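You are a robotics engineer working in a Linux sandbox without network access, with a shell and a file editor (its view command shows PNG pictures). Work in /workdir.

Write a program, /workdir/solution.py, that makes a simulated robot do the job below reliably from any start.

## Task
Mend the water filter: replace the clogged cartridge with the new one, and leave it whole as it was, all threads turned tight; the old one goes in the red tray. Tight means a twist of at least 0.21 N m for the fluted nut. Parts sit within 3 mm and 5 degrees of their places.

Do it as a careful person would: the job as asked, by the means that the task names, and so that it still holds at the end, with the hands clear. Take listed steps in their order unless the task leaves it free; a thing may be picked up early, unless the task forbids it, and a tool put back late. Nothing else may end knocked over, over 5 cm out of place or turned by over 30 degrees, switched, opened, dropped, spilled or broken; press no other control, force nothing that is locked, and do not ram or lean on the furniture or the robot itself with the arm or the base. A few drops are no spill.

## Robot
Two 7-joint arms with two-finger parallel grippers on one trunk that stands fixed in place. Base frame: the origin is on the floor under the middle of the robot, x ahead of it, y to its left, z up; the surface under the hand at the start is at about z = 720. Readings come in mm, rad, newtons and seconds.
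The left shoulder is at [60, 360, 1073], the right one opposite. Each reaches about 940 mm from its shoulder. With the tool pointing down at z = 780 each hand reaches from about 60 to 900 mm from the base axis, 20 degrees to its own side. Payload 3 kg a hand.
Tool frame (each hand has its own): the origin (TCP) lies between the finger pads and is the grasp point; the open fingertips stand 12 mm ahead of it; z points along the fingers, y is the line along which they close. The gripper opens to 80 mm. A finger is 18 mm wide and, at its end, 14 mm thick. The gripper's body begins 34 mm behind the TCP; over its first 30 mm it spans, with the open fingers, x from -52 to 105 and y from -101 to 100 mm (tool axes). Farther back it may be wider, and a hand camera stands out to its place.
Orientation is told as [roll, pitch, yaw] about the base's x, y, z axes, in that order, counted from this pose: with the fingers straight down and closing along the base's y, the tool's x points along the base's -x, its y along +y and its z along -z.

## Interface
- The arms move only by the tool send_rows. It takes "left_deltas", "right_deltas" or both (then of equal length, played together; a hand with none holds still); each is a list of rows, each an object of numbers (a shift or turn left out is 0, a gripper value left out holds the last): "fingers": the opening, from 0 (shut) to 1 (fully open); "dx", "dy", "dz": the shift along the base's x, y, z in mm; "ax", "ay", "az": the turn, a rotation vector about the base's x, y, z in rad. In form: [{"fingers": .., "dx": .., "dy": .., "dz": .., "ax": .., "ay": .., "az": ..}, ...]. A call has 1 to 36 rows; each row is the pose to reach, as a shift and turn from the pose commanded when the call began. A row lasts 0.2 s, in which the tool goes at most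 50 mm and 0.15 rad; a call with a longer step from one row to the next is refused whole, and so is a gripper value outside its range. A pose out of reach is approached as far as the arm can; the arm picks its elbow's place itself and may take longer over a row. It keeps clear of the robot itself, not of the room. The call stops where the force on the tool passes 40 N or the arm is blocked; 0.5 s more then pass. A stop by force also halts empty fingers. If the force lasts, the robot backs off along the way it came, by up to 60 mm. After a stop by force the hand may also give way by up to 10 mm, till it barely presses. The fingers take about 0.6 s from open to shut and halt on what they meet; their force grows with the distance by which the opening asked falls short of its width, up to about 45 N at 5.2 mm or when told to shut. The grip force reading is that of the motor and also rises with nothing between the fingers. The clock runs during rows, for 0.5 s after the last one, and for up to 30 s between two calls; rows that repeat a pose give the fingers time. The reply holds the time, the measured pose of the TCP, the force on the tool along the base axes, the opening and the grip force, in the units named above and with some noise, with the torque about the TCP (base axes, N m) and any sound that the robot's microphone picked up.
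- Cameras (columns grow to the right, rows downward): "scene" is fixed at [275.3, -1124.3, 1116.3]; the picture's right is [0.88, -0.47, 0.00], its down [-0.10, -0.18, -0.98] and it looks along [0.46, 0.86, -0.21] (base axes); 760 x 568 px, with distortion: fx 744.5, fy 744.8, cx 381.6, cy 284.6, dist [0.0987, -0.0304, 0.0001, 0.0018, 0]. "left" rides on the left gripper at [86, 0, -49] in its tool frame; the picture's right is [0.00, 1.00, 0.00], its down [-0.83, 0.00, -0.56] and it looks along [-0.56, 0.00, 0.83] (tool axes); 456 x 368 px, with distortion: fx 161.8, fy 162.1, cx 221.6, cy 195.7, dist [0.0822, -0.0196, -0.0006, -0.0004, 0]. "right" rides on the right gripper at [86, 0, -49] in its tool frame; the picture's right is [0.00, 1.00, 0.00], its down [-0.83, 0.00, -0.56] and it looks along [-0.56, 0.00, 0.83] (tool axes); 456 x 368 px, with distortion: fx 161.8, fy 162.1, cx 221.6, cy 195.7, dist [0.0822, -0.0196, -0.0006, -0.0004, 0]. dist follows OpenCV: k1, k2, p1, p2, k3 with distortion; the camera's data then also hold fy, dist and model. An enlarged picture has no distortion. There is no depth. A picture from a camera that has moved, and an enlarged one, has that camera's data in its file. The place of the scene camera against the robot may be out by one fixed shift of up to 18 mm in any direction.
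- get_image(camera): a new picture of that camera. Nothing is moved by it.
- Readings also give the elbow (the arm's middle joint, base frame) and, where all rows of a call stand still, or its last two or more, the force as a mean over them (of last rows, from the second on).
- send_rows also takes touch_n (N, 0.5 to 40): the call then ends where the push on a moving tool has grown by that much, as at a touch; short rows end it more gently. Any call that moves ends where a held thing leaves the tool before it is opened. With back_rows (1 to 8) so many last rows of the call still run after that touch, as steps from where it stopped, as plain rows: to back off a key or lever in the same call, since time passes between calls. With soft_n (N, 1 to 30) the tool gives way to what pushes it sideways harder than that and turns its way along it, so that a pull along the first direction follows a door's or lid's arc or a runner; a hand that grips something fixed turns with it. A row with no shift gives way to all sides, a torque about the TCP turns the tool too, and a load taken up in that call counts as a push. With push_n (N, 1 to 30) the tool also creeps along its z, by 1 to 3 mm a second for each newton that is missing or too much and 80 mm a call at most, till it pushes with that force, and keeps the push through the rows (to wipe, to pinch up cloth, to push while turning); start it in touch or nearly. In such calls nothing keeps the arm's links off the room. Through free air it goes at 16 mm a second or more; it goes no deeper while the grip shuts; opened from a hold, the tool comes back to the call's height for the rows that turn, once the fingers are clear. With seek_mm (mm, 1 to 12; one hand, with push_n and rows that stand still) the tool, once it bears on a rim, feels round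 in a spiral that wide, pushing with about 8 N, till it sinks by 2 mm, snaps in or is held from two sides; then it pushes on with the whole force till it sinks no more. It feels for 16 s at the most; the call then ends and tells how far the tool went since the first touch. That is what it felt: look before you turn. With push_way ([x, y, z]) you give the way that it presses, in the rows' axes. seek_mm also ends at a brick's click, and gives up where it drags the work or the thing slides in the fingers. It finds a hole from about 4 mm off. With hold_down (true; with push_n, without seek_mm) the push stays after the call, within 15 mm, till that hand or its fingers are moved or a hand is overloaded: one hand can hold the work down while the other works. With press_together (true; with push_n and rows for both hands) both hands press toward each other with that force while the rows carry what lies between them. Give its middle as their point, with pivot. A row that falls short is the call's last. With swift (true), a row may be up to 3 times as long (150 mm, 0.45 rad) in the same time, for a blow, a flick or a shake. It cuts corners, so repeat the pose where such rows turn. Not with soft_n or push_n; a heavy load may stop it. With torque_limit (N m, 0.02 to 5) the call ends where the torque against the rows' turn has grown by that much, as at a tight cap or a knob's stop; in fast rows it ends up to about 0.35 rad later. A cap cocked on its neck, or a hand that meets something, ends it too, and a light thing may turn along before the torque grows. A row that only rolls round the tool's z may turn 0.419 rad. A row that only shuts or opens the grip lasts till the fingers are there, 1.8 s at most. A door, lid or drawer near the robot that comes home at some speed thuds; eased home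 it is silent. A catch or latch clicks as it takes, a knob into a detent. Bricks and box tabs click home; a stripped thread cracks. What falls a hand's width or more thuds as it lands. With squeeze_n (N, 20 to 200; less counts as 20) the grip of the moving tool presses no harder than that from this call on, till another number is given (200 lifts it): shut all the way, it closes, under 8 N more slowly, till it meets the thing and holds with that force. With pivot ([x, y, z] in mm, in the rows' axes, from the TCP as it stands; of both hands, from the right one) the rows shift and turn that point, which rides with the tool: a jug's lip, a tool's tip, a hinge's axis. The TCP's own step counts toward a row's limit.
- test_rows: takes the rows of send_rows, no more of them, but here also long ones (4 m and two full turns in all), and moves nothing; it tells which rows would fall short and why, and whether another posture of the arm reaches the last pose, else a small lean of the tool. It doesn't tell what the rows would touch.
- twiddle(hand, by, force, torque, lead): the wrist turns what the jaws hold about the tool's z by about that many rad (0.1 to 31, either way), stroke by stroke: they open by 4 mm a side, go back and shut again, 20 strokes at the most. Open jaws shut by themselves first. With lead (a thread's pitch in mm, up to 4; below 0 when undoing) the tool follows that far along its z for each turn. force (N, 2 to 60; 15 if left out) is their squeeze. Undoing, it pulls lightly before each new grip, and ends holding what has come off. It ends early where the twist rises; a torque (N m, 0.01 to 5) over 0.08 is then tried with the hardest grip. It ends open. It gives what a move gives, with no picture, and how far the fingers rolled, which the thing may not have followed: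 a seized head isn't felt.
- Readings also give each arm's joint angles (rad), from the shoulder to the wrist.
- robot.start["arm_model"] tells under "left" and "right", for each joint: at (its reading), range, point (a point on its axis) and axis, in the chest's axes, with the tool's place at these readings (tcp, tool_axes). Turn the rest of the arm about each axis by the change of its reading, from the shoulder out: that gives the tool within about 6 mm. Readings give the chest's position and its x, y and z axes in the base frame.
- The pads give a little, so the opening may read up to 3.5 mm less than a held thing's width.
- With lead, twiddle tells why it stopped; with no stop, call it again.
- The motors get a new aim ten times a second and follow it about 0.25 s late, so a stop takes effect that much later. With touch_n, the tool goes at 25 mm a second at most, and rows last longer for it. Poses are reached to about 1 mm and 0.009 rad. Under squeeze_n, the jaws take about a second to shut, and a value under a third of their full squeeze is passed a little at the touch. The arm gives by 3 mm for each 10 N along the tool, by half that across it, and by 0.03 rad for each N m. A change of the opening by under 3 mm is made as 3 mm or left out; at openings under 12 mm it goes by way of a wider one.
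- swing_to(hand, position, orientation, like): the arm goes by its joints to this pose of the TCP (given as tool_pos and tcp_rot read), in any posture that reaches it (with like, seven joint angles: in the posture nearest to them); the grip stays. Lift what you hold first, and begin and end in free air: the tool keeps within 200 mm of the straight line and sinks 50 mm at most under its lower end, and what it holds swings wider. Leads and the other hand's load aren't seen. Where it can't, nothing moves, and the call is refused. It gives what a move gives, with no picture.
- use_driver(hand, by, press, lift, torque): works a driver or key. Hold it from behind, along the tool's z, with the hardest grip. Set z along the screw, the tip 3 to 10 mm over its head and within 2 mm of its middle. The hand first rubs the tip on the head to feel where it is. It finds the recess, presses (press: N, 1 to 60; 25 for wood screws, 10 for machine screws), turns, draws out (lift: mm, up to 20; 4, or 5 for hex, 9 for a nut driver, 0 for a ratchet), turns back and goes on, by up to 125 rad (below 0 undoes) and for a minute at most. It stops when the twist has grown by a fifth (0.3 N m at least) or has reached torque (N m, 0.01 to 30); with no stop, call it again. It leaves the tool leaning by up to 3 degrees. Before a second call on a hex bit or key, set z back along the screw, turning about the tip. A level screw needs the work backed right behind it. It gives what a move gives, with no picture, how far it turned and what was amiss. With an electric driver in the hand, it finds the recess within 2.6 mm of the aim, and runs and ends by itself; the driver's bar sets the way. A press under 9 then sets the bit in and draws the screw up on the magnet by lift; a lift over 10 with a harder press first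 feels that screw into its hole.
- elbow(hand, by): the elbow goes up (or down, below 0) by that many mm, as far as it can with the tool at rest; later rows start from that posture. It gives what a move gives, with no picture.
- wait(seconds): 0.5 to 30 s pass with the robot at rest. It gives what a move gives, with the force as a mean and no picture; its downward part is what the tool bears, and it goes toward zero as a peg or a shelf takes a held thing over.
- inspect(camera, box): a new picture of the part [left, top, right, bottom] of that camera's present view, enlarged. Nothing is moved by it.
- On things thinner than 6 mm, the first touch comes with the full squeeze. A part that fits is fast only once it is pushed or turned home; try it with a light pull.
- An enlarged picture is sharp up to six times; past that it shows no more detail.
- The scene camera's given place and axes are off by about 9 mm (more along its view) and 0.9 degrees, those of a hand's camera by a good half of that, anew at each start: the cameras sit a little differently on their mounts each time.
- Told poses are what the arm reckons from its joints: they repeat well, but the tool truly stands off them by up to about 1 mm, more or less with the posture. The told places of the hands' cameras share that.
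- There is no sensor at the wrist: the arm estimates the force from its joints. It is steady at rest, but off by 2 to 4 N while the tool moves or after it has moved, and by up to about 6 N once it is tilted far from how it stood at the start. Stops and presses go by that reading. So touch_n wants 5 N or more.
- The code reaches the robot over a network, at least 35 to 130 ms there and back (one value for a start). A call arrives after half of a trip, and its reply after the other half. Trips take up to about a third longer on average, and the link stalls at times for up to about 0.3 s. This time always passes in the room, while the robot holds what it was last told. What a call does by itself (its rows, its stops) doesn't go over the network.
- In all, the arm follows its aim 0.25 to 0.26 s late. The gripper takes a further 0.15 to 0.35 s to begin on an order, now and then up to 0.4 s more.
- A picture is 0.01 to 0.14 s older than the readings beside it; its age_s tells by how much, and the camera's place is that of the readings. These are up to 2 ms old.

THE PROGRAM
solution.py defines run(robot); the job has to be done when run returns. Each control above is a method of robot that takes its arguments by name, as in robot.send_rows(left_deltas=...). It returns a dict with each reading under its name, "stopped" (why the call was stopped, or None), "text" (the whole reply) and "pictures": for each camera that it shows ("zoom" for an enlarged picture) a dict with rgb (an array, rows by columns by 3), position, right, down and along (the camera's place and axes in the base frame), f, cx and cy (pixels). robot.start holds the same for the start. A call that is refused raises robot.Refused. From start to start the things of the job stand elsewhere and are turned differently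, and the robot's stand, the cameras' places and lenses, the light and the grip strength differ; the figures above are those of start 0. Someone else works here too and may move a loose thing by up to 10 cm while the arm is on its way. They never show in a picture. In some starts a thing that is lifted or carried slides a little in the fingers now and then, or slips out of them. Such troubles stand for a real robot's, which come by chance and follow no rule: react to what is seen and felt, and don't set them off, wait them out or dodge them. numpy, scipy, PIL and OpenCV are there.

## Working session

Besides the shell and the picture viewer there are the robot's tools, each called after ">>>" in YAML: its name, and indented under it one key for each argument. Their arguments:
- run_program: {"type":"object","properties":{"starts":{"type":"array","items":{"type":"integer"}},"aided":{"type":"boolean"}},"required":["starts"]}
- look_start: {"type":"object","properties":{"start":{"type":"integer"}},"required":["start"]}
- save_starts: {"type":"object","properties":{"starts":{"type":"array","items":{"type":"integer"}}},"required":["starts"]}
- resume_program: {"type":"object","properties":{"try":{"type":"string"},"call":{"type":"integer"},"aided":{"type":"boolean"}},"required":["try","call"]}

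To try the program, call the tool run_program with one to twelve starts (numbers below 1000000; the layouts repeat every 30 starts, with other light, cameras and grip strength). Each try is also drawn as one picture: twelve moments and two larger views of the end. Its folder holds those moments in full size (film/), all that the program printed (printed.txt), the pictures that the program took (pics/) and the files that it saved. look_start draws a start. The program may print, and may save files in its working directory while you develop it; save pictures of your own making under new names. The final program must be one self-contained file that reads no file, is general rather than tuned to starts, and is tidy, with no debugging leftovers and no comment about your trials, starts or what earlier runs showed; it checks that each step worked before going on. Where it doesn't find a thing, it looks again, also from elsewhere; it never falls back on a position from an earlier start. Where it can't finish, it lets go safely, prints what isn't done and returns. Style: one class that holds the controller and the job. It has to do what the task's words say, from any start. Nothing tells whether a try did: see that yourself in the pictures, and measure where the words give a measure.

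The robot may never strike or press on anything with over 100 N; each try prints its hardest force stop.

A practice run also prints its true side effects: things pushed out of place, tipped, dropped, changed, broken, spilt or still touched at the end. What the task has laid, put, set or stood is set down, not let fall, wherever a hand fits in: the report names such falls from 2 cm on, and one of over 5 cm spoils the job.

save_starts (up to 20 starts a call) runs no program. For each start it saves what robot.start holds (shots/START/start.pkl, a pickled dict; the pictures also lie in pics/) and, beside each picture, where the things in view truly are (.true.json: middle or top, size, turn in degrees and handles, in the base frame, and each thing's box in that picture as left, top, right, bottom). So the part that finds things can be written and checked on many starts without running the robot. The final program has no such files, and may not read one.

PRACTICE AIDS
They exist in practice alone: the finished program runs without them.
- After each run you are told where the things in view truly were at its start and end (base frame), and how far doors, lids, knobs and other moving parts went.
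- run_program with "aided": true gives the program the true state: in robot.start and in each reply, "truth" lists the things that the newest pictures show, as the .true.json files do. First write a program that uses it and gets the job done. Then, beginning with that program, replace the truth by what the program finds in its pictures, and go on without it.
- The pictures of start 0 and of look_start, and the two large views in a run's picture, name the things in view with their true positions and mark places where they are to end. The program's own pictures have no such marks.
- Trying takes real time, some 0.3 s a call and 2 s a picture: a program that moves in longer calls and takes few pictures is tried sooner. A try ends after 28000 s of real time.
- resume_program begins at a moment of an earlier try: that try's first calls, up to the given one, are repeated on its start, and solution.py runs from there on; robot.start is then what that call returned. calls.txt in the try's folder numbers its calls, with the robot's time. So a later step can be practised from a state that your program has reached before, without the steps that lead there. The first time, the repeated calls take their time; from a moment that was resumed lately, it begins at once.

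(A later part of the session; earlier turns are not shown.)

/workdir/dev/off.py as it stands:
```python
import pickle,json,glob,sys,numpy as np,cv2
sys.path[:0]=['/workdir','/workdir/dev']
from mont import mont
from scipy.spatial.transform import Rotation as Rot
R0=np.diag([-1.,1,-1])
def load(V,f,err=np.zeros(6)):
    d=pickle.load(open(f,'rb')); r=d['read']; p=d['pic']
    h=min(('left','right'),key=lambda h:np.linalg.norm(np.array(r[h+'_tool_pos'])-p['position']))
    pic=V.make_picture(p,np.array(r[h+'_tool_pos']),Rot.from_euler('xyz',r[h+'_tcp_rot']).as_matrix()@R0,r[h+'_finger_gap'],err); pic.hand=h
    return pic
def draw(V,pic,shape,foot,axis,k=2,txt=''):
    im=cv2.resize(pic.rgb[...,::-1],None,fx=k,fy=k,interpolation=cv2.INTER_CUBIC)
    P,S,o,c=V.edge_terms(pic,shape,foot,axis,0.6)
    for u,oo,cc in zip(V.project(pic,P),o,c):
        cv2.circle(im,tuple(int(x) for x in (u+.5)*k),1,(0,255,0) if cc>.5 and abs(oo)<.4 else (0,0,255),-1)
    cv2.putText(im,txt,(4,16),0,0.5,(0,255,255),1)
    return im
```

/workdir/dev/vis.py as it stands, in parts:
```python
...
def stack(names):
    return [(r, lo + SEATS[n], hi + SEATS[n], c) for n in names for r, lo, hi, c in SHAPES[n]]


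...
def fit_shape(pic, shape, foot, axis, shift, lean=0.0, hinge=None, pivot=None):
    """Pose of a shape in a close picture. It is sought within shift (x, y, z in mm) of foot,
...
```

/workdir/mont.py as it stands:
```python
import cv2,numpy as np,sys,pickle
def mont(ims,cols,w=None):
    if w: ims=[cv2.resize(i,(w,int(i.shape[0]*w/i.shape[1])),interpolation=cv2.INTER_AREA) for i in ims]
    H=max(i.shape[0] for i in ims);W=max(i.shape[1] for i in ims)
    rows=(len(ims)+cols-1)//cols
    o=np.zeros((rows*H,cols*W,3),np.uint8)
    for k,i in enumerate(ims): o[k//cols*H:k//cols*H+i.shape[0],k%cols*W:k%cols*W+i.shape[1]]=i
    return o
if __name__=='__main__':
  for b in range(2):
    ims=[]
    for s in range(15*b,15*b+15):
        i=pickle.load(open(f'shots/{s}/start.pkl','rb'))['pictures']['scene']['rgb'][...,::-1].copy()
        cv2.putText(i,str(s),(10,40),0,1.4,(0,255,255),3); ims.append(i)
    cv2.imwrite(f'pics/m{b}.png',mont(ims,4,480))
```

```bash
cd /workdir && cat dev/t1.py dev/t4.py dev/e3.py dev/e4.py dev/e5.py; cat shots/0/pics/000_left.true.json; ls runs/010_start0 runs/010_start0/film; cd dev && python kin.py
```

```text
from off import *
import vis as V,time
np.set_printoptions(precision=2,suppress=True,linewidth=160)
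sh=V.stack(['base','old','cap','housing','nut'])
ims=[];res={}
for d in sorted(glob.glob('/workdir/runs/010_*')):
    T=json.load(open(d+'/truth.json')); c=np.array(T['fluted nut']['centre']); c[2]=720
    pics=[load(V,f'{d}/cal{k}.pkl') for k in range(6)]
    t=time.time(); e,f,sc=V.solve_mount(pics,sh,c+[3,-3,0])
    res[d]=(e,f)
    per=np.array([V.fit_shape(p,sh,f,V.UP,(2,2,2)).foot-f for p in pics])
    print(d[-7:],pics[0].hand,e[:3],np.degrees(e[3:]),f-c,np.array(sc),abs(per).max(0),round(time.time()-t,1))
    if d.endswith('t0'): ims=[draw(V,pics[k],sh,f,V.UP) for k in (1,5)]
pickle.dump(res,open('/workdir/dev/cal010.pkl','wb'))
cv2.imwrite('/workdir/pics/v.png',mont(ims,2))
from off import *
from kin import truth
import vis as V,time
np.set_printoptions(precision=2,suppress=True,linewidth=160)
def startpics(s):
    d=pickle.load(open(f'/workdir/shots/{s}/start.pkl','rb')); o=[]
    for h in('left','right'):
        p=dict(d['pictures'][h]); K=np.array([[p['f'],0,p['cx']],[0,p['fy'],p['cy']],[0,0,1]]); K2=K.copy(); K2[1,1]=p['f']
        p['rgb']=cv2.undistort(p['rgb'],K,p['dist'],None,K2)
        o.append(V.make_picture(p,np.array(d[h+'_tool_pos']),Rot.from_euler('xyz',d[h+'_tcp_rot']).as_matrix()@R0,80,np.zeros(6)))
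    return o
if __name__=='__main__':
  G=V.table_grid(V.WORK_CENTRE,V.WORK_HALF,5).reshape(-1,3)
  for s in range(30):
    T=truth(s); pics=startpics(s); t=time.time(); o=[]
    for n,tn in(('filter','fluted nut'),('new','new cartridge')):
        c=np.array(T[tn]['centre'][:2]); far=np.linalg.norm(G[:,:2]-c,axis=1)>40
        for p in pics:
            sc=np.nan_to_num(V.colour_score(p,n,G,V.UP))
            k=(sc*~far).argmax(); o.append(f'{sc[k]:.2f}/{sc[far].max():.2f} {np.linalg.norm(G[k,:2]-c):2.0f}')
    tr=[V.find_tray(p) for p in pics]
    print(s,' | '.join(o),[None if r is None else (round(float(np.linalg.norm(r[0][:2]-T['scrap']['top'][:2]))),round((np.degrees(r[1])-T['scrap']['yaw']+90)%180-90)) for r in tr],round(time.time()-t,1))
  res=pickle.load(open('cal010.pkl','rb'))
  for d,(e,f) in res.items():
    p=load(V,d+'/wide.pkl',e); A=np.arange(-180,180,2); sc=np.array([V.spout_score(p,f,a) for a in np.radians(A)])
    k=sc.argmax(); print(A[k]-json.load(open(d+'/truth.json'))['fluted nut']['yaw']-40,sc[k].round(2),sc[abs((A-A[k]+180)%360-180)>15].max().round(2),end=' ; ')
def run(robot):
    b=B(robot)
    c=np.array([738,-20,880.])
    def tr(*names):
        r=robot.get_image(camera='scene')
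        print([(t['name'],t['centre'],t['yaw'],t['tilt']) for t in r['truth'] if any(n in t['name'] for n in names) and 'centre' in t])
    p,R=b.pose('right')
    b.go('right',p,ori(120))
    b.go('right',[620,-130,930],ori(20))
    b.shot('right','c_held',b.pose('right')[0],30)
    b.go('right',[620,-130,750],ori(20))
    b.by('right',[0,0,-30],touch_n=6,say='set',v=3)
    b.grip('right',0.6)
    b.by('right',[0,0,200])
    b.go('right',c+[0,0,70],ori(20))
    b.shot('right','d_rod',c,30)
    b.go('right',c+[0,0,-11],ori(20),f=0.6)
    b.grip('right',0,squeeze_n=30,say='grip')
    b.by('right',[0,0,20],v=3,say='lift housing')
    tr('hous','base','cap')
    b.by('right',[0,0,135],v=10,say='lift housing')
    b.shot('scene','e_lifted',c,70)
    b.shot('right','f_lifted',b.pose('right')[0]-[0,0,40],60)
    b.go('right',[580,-20,1020],ori(20))
    b.go('right',[580,-20,860],ori(20))
    b.by('right',[0,0,-30],touch_n=6,say='set',v=3)
    b.grip('right',0.6)
    b.by('right',[0,0,150])
    b.go('right',c+[0,0,40],ori(20),f=1)
    b.shot('right','g_cap',c-[0,0,25],35)
    b.shot('scene','h_cap',c-[0,0,20],40)
    tr('hous','base','cap','nut')
def run(robot):
    b=B(robot)
    c=np.array([738,-20,0.]); Z=np.array([0,0,1.])
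    def tr(*names):
        r=robot.get_image(camera='scene')
        print([(t['name'],t['centre'],t['yaw'],t['tilt']) for t in r['truth'] if any(n in t['name'] for n in names) and 'centre' in t])
    h='right'
    b.go(h,c+Z*862,ori(20),f=31/80)
    b.by(h,[0,0,-10],touch_n=6,say='touch cap',v=1)
    b.by(h,[0,0,1.5],say='up')
    b.shot('scene','a_capgrip',c+Z*860,40)
    b.grip(h,0,squeeze_n=20,say='grip')
    b.by(h,[0,0,10],v=2,say='lift cap')
    b.by(h,[0,0,55],v=10,say='lift cap')
    tr('cap')
    b.shot(h,'b_capheld',b.pose(h)[0]-Z*25,45)
    b.go(h,[660,-200,920],ori(20))
    b.go(h,[660,-200,750],ori(20))
    b.by(h,[0,0,-15],touch_n=6,say='set',v=2)
    b.grip(h,0.6)
    b.by(h,[0,0,250],f=1)
    az=-10; R=ori(az,50); u=np.array([np.cos(np.radians(az)),np.sin(np.radians(az)),0])
    b.go(h,c+Z*1000-u*60,R,say='pre')
    b.go(h,c+Z*850-u*45,R,say='pre')
    b.shot(h,'c_pre',c+Z*820,85)
    b.go(h,c+Z*824-u*2,R,say='at',v=10)
    b.shot('scene','d_at',c+Z*840,90)
    b.grip(h,0,squeeze_n=25,say='grip')
    b.by(h,[0,0,10],v=2,say='lift cart')
    b.by(h,[0,0,140],v=10,say='lift cart')
    tr('clog','base')
    b.shot(h,'e_held',c+Z*925,80)
    b.shot('scene','f_held',c+Z*880,140)
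    b.by(h,[0,0,-14],v=5)
    b.by(h,[0,0,-145],v=5,touch_n=8,say='reinsert')
    tr('clog','base')
def run(robot):
    b=B(robot)
    c=np.array([738,-20,0.]); Z=np.array([0,0,1.])
    def tr(*names):
        r=robot.get_image(camera='scene')
        print([(t['name'],t['centre'],t['yaw'],t['tilt']) for t in r['truth'] if any(n in t['name'] for n in names) and 'centre' in t])
    h='right'
    b.by(h,[0,0,100],f=1)
    az=35; R=ori(az,50); u=np.array([np.cos(np.radians(az)),np.sin(np.radians(az)),0])
    b.go(h,c+Z*960-u*60,R,say='pre')
    b.go(h,c+Z*850-u*45,R,say='pre',v=15)
    b.go(h,c+Z*824-u*2,R,say='at',v=8)
    b.shot(h,'c_at',c+Z*810,85)
    b.shot('scene','d_at',c+Z*840,90)
    b.grip(h,0,squeeze_n=25,say='grip')
    b.by(h,[0,0,10],v=2,say='lift cart')
    b.by(h,[0,0,140],v=10,say='lift cart')
    tr('clog','base')
    b.shot(h,'e_held',c+Z*925,80)
    b.shot('scene','f_held',c+Z*880,140)
    b.by(h,[2.5,0,-9],v=5)
    b.by(h,[0,0,-20],v=2,touch_n=6,say='reinsert off')
    tr('clog','base')
    b.shot('scene','g_held',c+Z*880,60)
    b.go(h,c+Z*818-u*2,None,v=5,touch_n=8,say='reinsert')
    tr('clog','base')
    b.grip(h,1)
    b.by(h,-u*60+Z*30,v=10)
    b.by(h,Z*100)
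    b.shot('scene','h_end',c+Z*800,90)
    tr('clog','base')
{"time_s": 0.0, "things": [{"name": "water filter base", "centre": [756.0, 48.0, 802.0], "size": [182.0, 162.0, 164.0], "yaw": -88.0, "tilt": 0, "foot_top_z": [720.0, 884.0], "box": [68, 160, 154, 240]}, {"name": "new cartridge", "centre": [869.0, 198.0, 762.0], "size": [44.0, 44.0, 85.0], "yaw": 126.0, "tilt": 0, "foot_top_z": [720.0, 805.0], "box": [164, 211, 186, 241]}, {"name": "sealing cap", "centre": [742.0, 68.0, 840.0], "size": [38.0, 38.0, 14.0], "yaw": -88.0, "tilt": 0, "foot_top_z": [833.0, 847.0], "box": [94, 201, 110, 210]}, {"name": "clear filter housing", "centre": [742.0, 68.0, 810.0], "size": [58.0, 58.0, 124.0], "yaw": -88.0, "tilt": 0, "foot_top_z": [748.0, 872.0], "box": [78, 179, 131, 225]}, {"name": "fluted nut", "centre": [742.0, 68.0, 880.0], "size": [30.0, 30.0, 17.0], "yaw": -88.0, "tilt": 0, "foot_top_z": [872.0, 889.0], "box": [74, 216, 96, 230]}, {"name": "clogged cartridge", "centre": [742.0, 68.0, 790.0], "size": [44.0, 44.0, 85.0], "yaw": -88.0, "tilt": 0, "foot_top_z": [748.0, 833.0], "box": [91, 181, 129, 211]}, {"name": "scrap", "top": [787.0, -285.0, 724.0], "size": [144.0, 104.0], "yaw": -63.0}, {"name": "red tray", "centre": [787.0, -285.0, 735.0], "size": [150.0, 110.0, 30.0], "yaw": -63.0, "tilt": 0, "foot_top_z": [720.0, 750.0], "box": [-24, 172, 34, 224]}]}runs/010_start0:
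cal0.pkl
cal0.png
cal1.pkl
cal1.png
cal2.pkl
cal2.png
cal3.pkl
cal3.png
cal4.pkl
cal4.png
cal5.pkl
cal5.png
calls.txt
film
film.png
new.pkl
new.png
newfull.pkl
newfull.png
pics
printed.txt
solution.py
truth.json
wide.pkl
wide.png

runs/010_start0/film:
00_0s.png
01_0s.png
02_7s.png
03_7s.png
04_7s.png
05_12s.png
06_12s.png
07_20s.png
08_20s.png
09_20s.png
10_24s.png
11_24s.png
[  60.   360.  1072.9] [np.float64(326.6), np.float64(392.8), np.float64(138.5)] 224.93281219066282
0 733 796 [ 0.    1.5  -0.01  0.47  0.01  1.17 -0.  ]
0 800 806 [ 0.    1.41 -0.01  0.47  0.01  1.26 -0.  ]
0 885 808 [ 0.    1.29 -0.01  0.47  0.01  1.38 -0.  ]
0 915 808 [ 0.    1.25 -0.01  0.47  0.01  1.42 -0.  ]
0 1020 792 [ 0.    1.1  -0.01  0.47  0.01  1.57 -0.  ]
20 1020 866 [ 0.    1.16 -0.01  0.47  0.01  1.16 -0.  ]
30 800 888 [ 0.    1.49 -0.    0.5   0.    0.63 -0.  ]
45 736 600 [ 0.03  0.9  -0.03  2.22 -0.02 -0.58  0.04]
45 800 600 [ 0.04  0.71 -0.05  2.33 -0.03 -0.58  0.05]
45 826 600 [ 0.05  0.64 -0.06  2.36 -0.04 -0.58  0.05]
45 980 930 [ 0.    1.31 -0.    0.5   0.    0.55  0.  ]
55 800 600 [ 0.07  0.79 -0.08  2.35 -0.02 -0.58  0.07]
55 980 600 [ 0.11  0.27 -0.13  2.5  -0.05 -0.58  0.06]
0 [742.  68.] L742 R805 | [869. 198.] L825 R983 | [ 787. -285.] L972 R731 spout -48.0 None
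1 [715.  14.] L741 R754 | [909. 130.] L880 R980 | [ 838. -334.] L1043 R778 spout -21.0 None
2 [700. 248.] L650 R883 | [885. 171.] L846 R981 | [ 833. -208.] L959 R788 spout -107.0 None
3 [754. -40.] L801 R764 | [762. 216.] L717 R908 | [ 707. -292.] L919 R651 spout -15.0 None
4 [764.  45.] L771 R812 | [780. 348.] L720 R1010 | [ 686. -281.] L896 R631 spout -59.0 None
5 [734. 177.] L698 R862 | [927. 265.] L872 R1069 | [ 790. -169.] L902 R755 spout -66.0 None
6 [746. 118.] L727 R836 | [796. 254.] L744 R958 | [ 721. -152.] L836 R693 spout -65.0 None
7 [731. -60.] L792 R735 | [911.  72.] L898 R954 | [ 704. -343.] L953 R644 spout -35.0 None
8 [776. -44.] L822 R783 | [643.   1.] L685 R686 | [ 763. -513.] L1121 R719 spout -25.0 None
9 [805. 116.] L784 R884 | [600. 198.] L564 R777 | [ 763. -204.] L901 R720 spout -57.0 None
10 [798.  88.] L787 R863 | [813. 270.] L758 R982 | [ 727. -355.] L978 R667 spout -54.0 None
11 [764. -20.] L800 R782 | [730. 259.] L678 R912 | [ 794. -267.] L965 R740 spout -3.0 None
12 [765. -92.] L837 R754 | [859.  78.] L847 R911 | [ 831. -425.] L1100 R774 spout -91.0 None
13 [781. -14.] L812 R800 | [721. 289.] L665 R926 | [ 865. -314.] L1050 R806 spout 2.0 None
14 [785.  88.] L774 R852 | [663. 290.] L607 R887 | [ 784. -360.] L1021 R724 spout -57.0 None
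15 [736. -35.] L783 R750 | [820. 168.] L784 R925 | [ 736. -313.] L954 R678 spout -6.0 None
16 [733.  98.] L722 R814 | [816. 236.] L766 R963 | [ 783. -202.] L916 R740 spout -69.0 None
17 [738. -20.] L777 R758 | [764. 221.] L718 R913 | [ 660. -296.] L889 R603 spout -8.0 None
18 [693.  -6.] L731 R725 | [675. 197.] L636 R830 | [ 717. -319.] L945 R658 spout 14.0 None
19 [779.  74.] L774 R840 | [744. 272.] L690 R931 | [ 741. -222.] L896 R695 spout 6.0 None
20 [789.  68.] L785 R845 | [658. 240.] L610 R847 | [ 745. -349.] L986 R685 spout 0.0 None
21 [715.   0.] L747 R747 | [676. 235.] L629 R856 | [ 734. -311.] L951 R676 spout -14.0 None
22 [804. 204.] L760 R934 | [795. -86.] L860 R784 | [ 769. -412.] L1048 R711 spout -86.0 None
23 [716.  69.] L718 R784 | [739. 216.] L694 R890 | [ 839. -292.] L1016 R782 spout -64.0 None
24 [738.  26.] L756 R780 | [875. 215.] L828 R997 | [ 789. -298.] L982 R732 spout -13.0 None
25 [757.   9.] L780 R789 | [683. 230.] L636 R858 | [ 695. -276.] L899 R641 spout -97.0 None
26 [728. -17.] L767 R751 | [812. 169.] L776 R919 | [ 857. -341.] L1061 R797 spout -58.0 None
27 [778.  93.] L766 R849 | [709. 237.] L661 R882 | [ 716. -191.] L857 R677 spout -73.0 None
28 [782. 101.] L767 R857 | [823. 227.] L775 R963 | [ 707. -258.] L895 R655 spout -54.0 None
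29 [668. 145.] L645 R790 | [733. 282.] L678 R930 | [ 802. -195.] L927 R760 spout -63.0 None
```

View /workdir/start0/pics/000_scene.png

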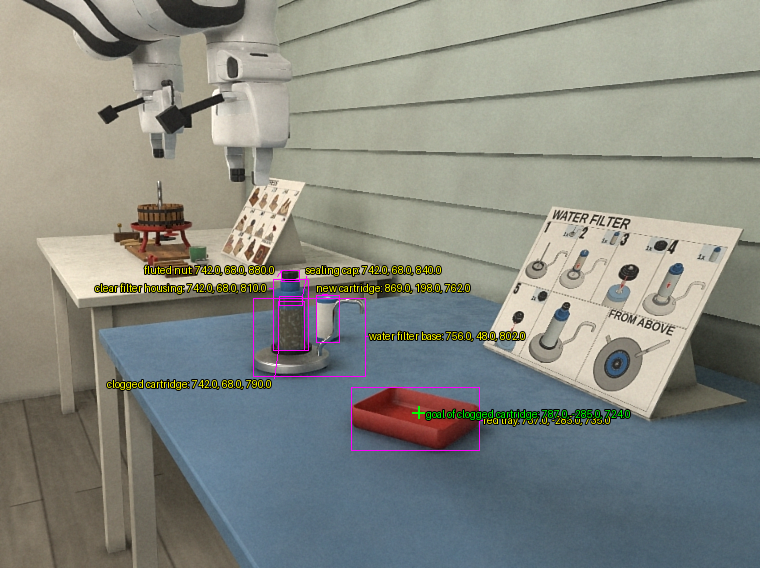

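View /workdir/start0/pics/000_left.png

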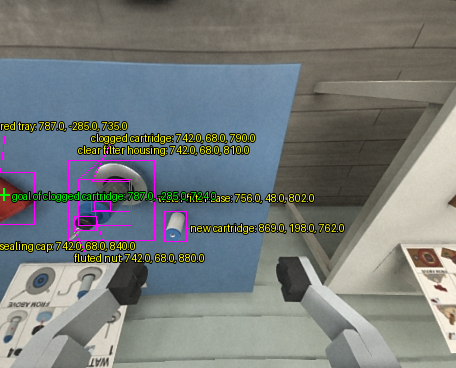

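```bash
cd /workdir/dev && cat > t5.py <<'E'
from off import *
import vis as V,time
np.set_printoptions(precision=3,suppress=True,linewidth=160)
for n in ('cal0','cal1','wide','new','newfull'):
    d=pickle.load(open(f'/workdir/runs/010_start0/{n}.pkl','rb')); p=d['pic']; r=d['read']
    R=Rot.from_euler('xyz',r['left_tcp_rot']).as_matrix()@R0
    print(n,p['rgb'].shape,p['f'],p['cx'],p['cy'],(np.array(p['position'])-r['left_tool_pos'])@R,(np.array([p['right'],p['down'],p['along']])@R).ravel(),[k for k in p])
print([k for k in r]); print(r['text'])
sh=V.stack(['base','old','cap','housing','nut'])
res=pickle.load(open('cal010.pkl','rb'))
rng=np.random.default_rng(0)
for d,(e,f) in res.items():
    pics=[load(V,f'{d}/cal{k}.pkl') for k in range(6)]
    a=rng.uniform(0,6.3); f0=f+np.array([np.cos(a),np.sin(a),0])*12
    t=time.time()
    ref=[]
    for p in pics:
        app=f-(e[:3]@p.told_axes)
        ft=V.fit_shape(p,sh,f0,V.UP,(25,25,12)); ref.append(f"{np.linalg.norm(ft.foot-app):4.1f}/{ft.score:.2f}")
    print(d[-7:],e[:3],ref,round(time.time()-t,1))
E
python t5.py; cat /workdir/runs/005_start17/printed.txt | head -40
```

```text
cal0 (373, 456, 3) 696.0 228.2 269.2 [ 86.164   0.159 -49.2  ] [-0.001  1.     0.002 -0.827  0.    -0.563 -0.563 -0.002  0.827] ['position', 'right', 'down', 'along', 'f', 'cx', 'cy', 'age_s', 'rgb']
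cal1 (373, 456, 3) 494.5 315.3 293.9 [ 86.196   0.423 -49.015] [-0.001  1.     0.    -0.828 -0.001 -0.561 -0.561 -0.001  0.828] ['position', 'right', 'down', 'along', 'f', 'cx', 'cy', 'age_s', 'rgb']
wide (373, 456, 3) 326.2 227.9 256.8 [ 86.202   0.251 -49.3  ] [-0.     1.     0.002 -0.826  0.001 -0.564 -0.564 -0.002  0.826] ['position', 'right', 'down', 'along', 'f', 'cx', 'cy', 'age_s', 'rgb']
new (373, 456, 3) 413.5 225.7 433.2 [ 85.918  -0.005 -49.202] [ 0.001  1.     0.001 -0.827  0.001 -0.562 -0.562 -0.001  0.827] ['position', 'right', 'down', 'along', 'f', 'cx', 'cy', 'age_s', 'rgb']
newfull (368, 456, 3) 161.8 221.6 195.7 [ 85.918  -0.005 -49.202] [ 0.001  1.     0.001 -0.827  0.001 -0.562 -0.562 -0.001  0.827] ['position', 'right', 'down', 'along', 'f', 'cx', 'cy', 'fy', 'dist', 'model', 'age_s', 'rgb']
['stopped', 'text', 'clock', 'left_tool_pos', 'left_tcp_rot', 'left_ft_force', 'left_ft_torque', 'left_finger_gap', 'left_grasp_force', 'left_joint angles', 'left_elbow', 'right_tool_pos', 'right_tcp_rot', 'right_ft_force', 'right_ft_torque', 'right_finger_gap', 'right_grasp_force', 'right_joint angles', 'right_elbow', 'chest position', 'chest axes', 'truth', "right joints allow a turn about the tool's z of", "left joints allow a turn about the tool's z of"]
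clock: 24.4
left_tool_pos: [810.3, 208.9, 919.8]
left_tcp_rot: [0.002, -0.876, -0.204]
left_ft_force: [-1.9, -1.9, -0.3]
left_ft_torque: [0.0, 0.06, 0.12]
left_finger_gap: 80.0
left_grasp_force: 0.0
left_joint angles: [0.222, 0.712, -0.058, 1.841, -0.145, -0.288, 0.152]
left_elbow: [323.0, 304.9, 1259.2]
right_tool_pos: [480.2, -399.5, 1080.2]
right_tcp_rot: [0.0, 0.002, 0.0]
right_ft_force: [-1.0, -0.5, 0.0]
right_ft_torque: [0.05, -0.12, 0.16]
right_finger_gap: 80.0
right_grasp_force: 0.1
right_joint angles: [0.051, -0.391, -0.134, 2.452, -0.058, 1.08, -0.047]
right_elbow: [15.9, -372.9, 1396.1]
left joints allow a turn about the tool's z of: [5.411, -3.84]
chest position: [-0.0, 0.0, 1072.9]
chest axes: [[1.0, 0.0, 0.0], [0.0, 1.0, -0.0001], [0.0, 0.0001, 1.0]]
_start0 [ 5.446 -4.08  -1.755] [' 2.1/0.57', ' 4.7/0.51', ' 1.3/0.55', ' 1.7/0.55', ' 1.7/0.59', ' 1.9/0.70'] 1.3
start12 [ 0.596 -4.785 -2.368] [' 1.0/0.73', ' 0.8/0.73', ' 0.9/0.74', ' 0.8/0.78', ' 1.2/0.67', ' 0.5/0.79'] 1.2
start13 [-0.251 -2.002 -1.017] [' 1.5/0.64', ' 1.3/0.73', ' 1.2/0.68', ' 1.2/0.62', ' 1.1/0.62', ' 1.1/0.77'] 1.2
start16 [-3.078  0.959 -4.758] [' 1.1/0.71', ' 0.6/0.64', ' 0.9/0.71', ' 1.0/0.75', ' 1.1/0.70', ' 0.7/0.75'] 1.2
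start19 [-0.92   2.963  4.647] [' 1.8/0.66', ' 1.6/0.64', ' 1.4/0.65', ' 1.4/0.66', ' 1.2/0.71', ' 1.7/0.80'] 1.1
_start2 [ 5.277 -3.598 12.606] [' 2.1/0.60', ' 2.4/0.60', ' 1.2/0.64', ' 1.5/0.65', ' 1.5/0.69', ' 1.5/0.79'] 1.3
start22 [-6.695  3.115 -0.171] [' 1.3/0.66', ' 0.8/0.67', ' 0.8/0.67', ' 1.2/0.76', ' 0.9/0.70', ' 1.1/0.77'] 1.1
start26 [ -0.557  -3.75  -11.457] [' 0.5/0.75', ' 0.4/0.77', ' 0.1/0.77', ' 0.2/0.79', ' 0.1/0.70', ' 0.3/0.80'] 1.2
_start5 [-0.828  0.842 -7.451] [' 3.7/0.58', ' 2.1/0.62', ' 1.8/0.61', ' 3.4/0.57', ' 1.9/0.60', ' 2.1/0.77'] 1.2
_start7 [ 4.375 -1.248  3.208] [' 2.2/0.69', ' 1.6/0.75', ' 1.3/0.71', ' 1.7/0.77', ' 1.4/0.70', ' 1.5/0.80'] 1.1
_start8 [-3.594  6.921 -0.365] [' 1.4/0.69', ' 0.7/0.76', ' 0.5/0.72', ' 0.7/0.77', ' 1.4/0.69', ' 0.4/0.68'] 1.2
_start9 [ 1.674  0.269 -1.912] [' 1.4/0.70', ' 1.1/0.71', ' 1.1/0.70', ' 1.0/0.77', ' 0.8/0.71', ' 0.9/0.79'] 1.1
-- twiddle 
 clock: 74.1
right_tool_pos: [738.6, -19.9, 891.6]
right_tcp_rot: [-0.011, -0.005, -2.265]
right_ft_force: [0.0, 0.8, -0.1]
right_mean force: [-0.08, 0.75, -0.13]
right_ft_torque: [-0.07, 0.01, -0.14]
right_finger_gap: 42.3
right_grasp_force: 0.0
right_joint angles: [0.063, 0.995, 0.649, 1.166, -0.576, 1.166, -3.307]
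fingers rolled: -16.232
strokes: 6
[('water filter base', [761.0, -26.0, 802.0], -48.0, 0), ('fluted nut', [738.0, -20.0, 884.0], 163.0, 0)]
-- twiddle 
 clock: 139.7
right_tool_pos: [738.4, -20.2, 894.6]
right_tcp_rot: [0.004, -0.009, -2.255]
right_ft_force: [0.3, -0.3, -1.4]
right_mean force: [0.23, -0.3, -1.5]
right_ft_torque: [0.2, 0.15, -0.14]
right_finger_gap: 42.3
right_grasp_force: 0.0
right_joint angles: [0.079, 0.977, 0.62, 1.175, -0.562, 1.161, -3.32]
fingers rolled: -12.566
strokes: 5
[('water filter base', [761.0, -26.0, 802.0], -48.0, 0), ('fluted nut', [738.0, -20.0, 886.0], 163.0, 0)]
-- twiddle 
 clock: 187.1
right_tool_pos: [739.0, -20.2, 901.7]
right_tcp_rot: [0.007, -0.005, -2.255]
right_ft_force: [-1.6, -0.2, -1.0]
right_ft_torque: [-0.01, -0.03, -0.2]
right_finger_gap: 27.4
right_grasp_force: 23.1
right_joint angles: [0.082, 0.967, 0.616, 1.173, -0.555, 1.164, -3.323]
fingers rolled: -9.425
strokes: 4
stopped: it has come off its thread and is still held
[('water filter base', [761.0, -26.0, 802.0], -48.0, 0), ('fluted nut', [738.0, -20.0, 893.0], -17.0, 1)]
-- lift 
```

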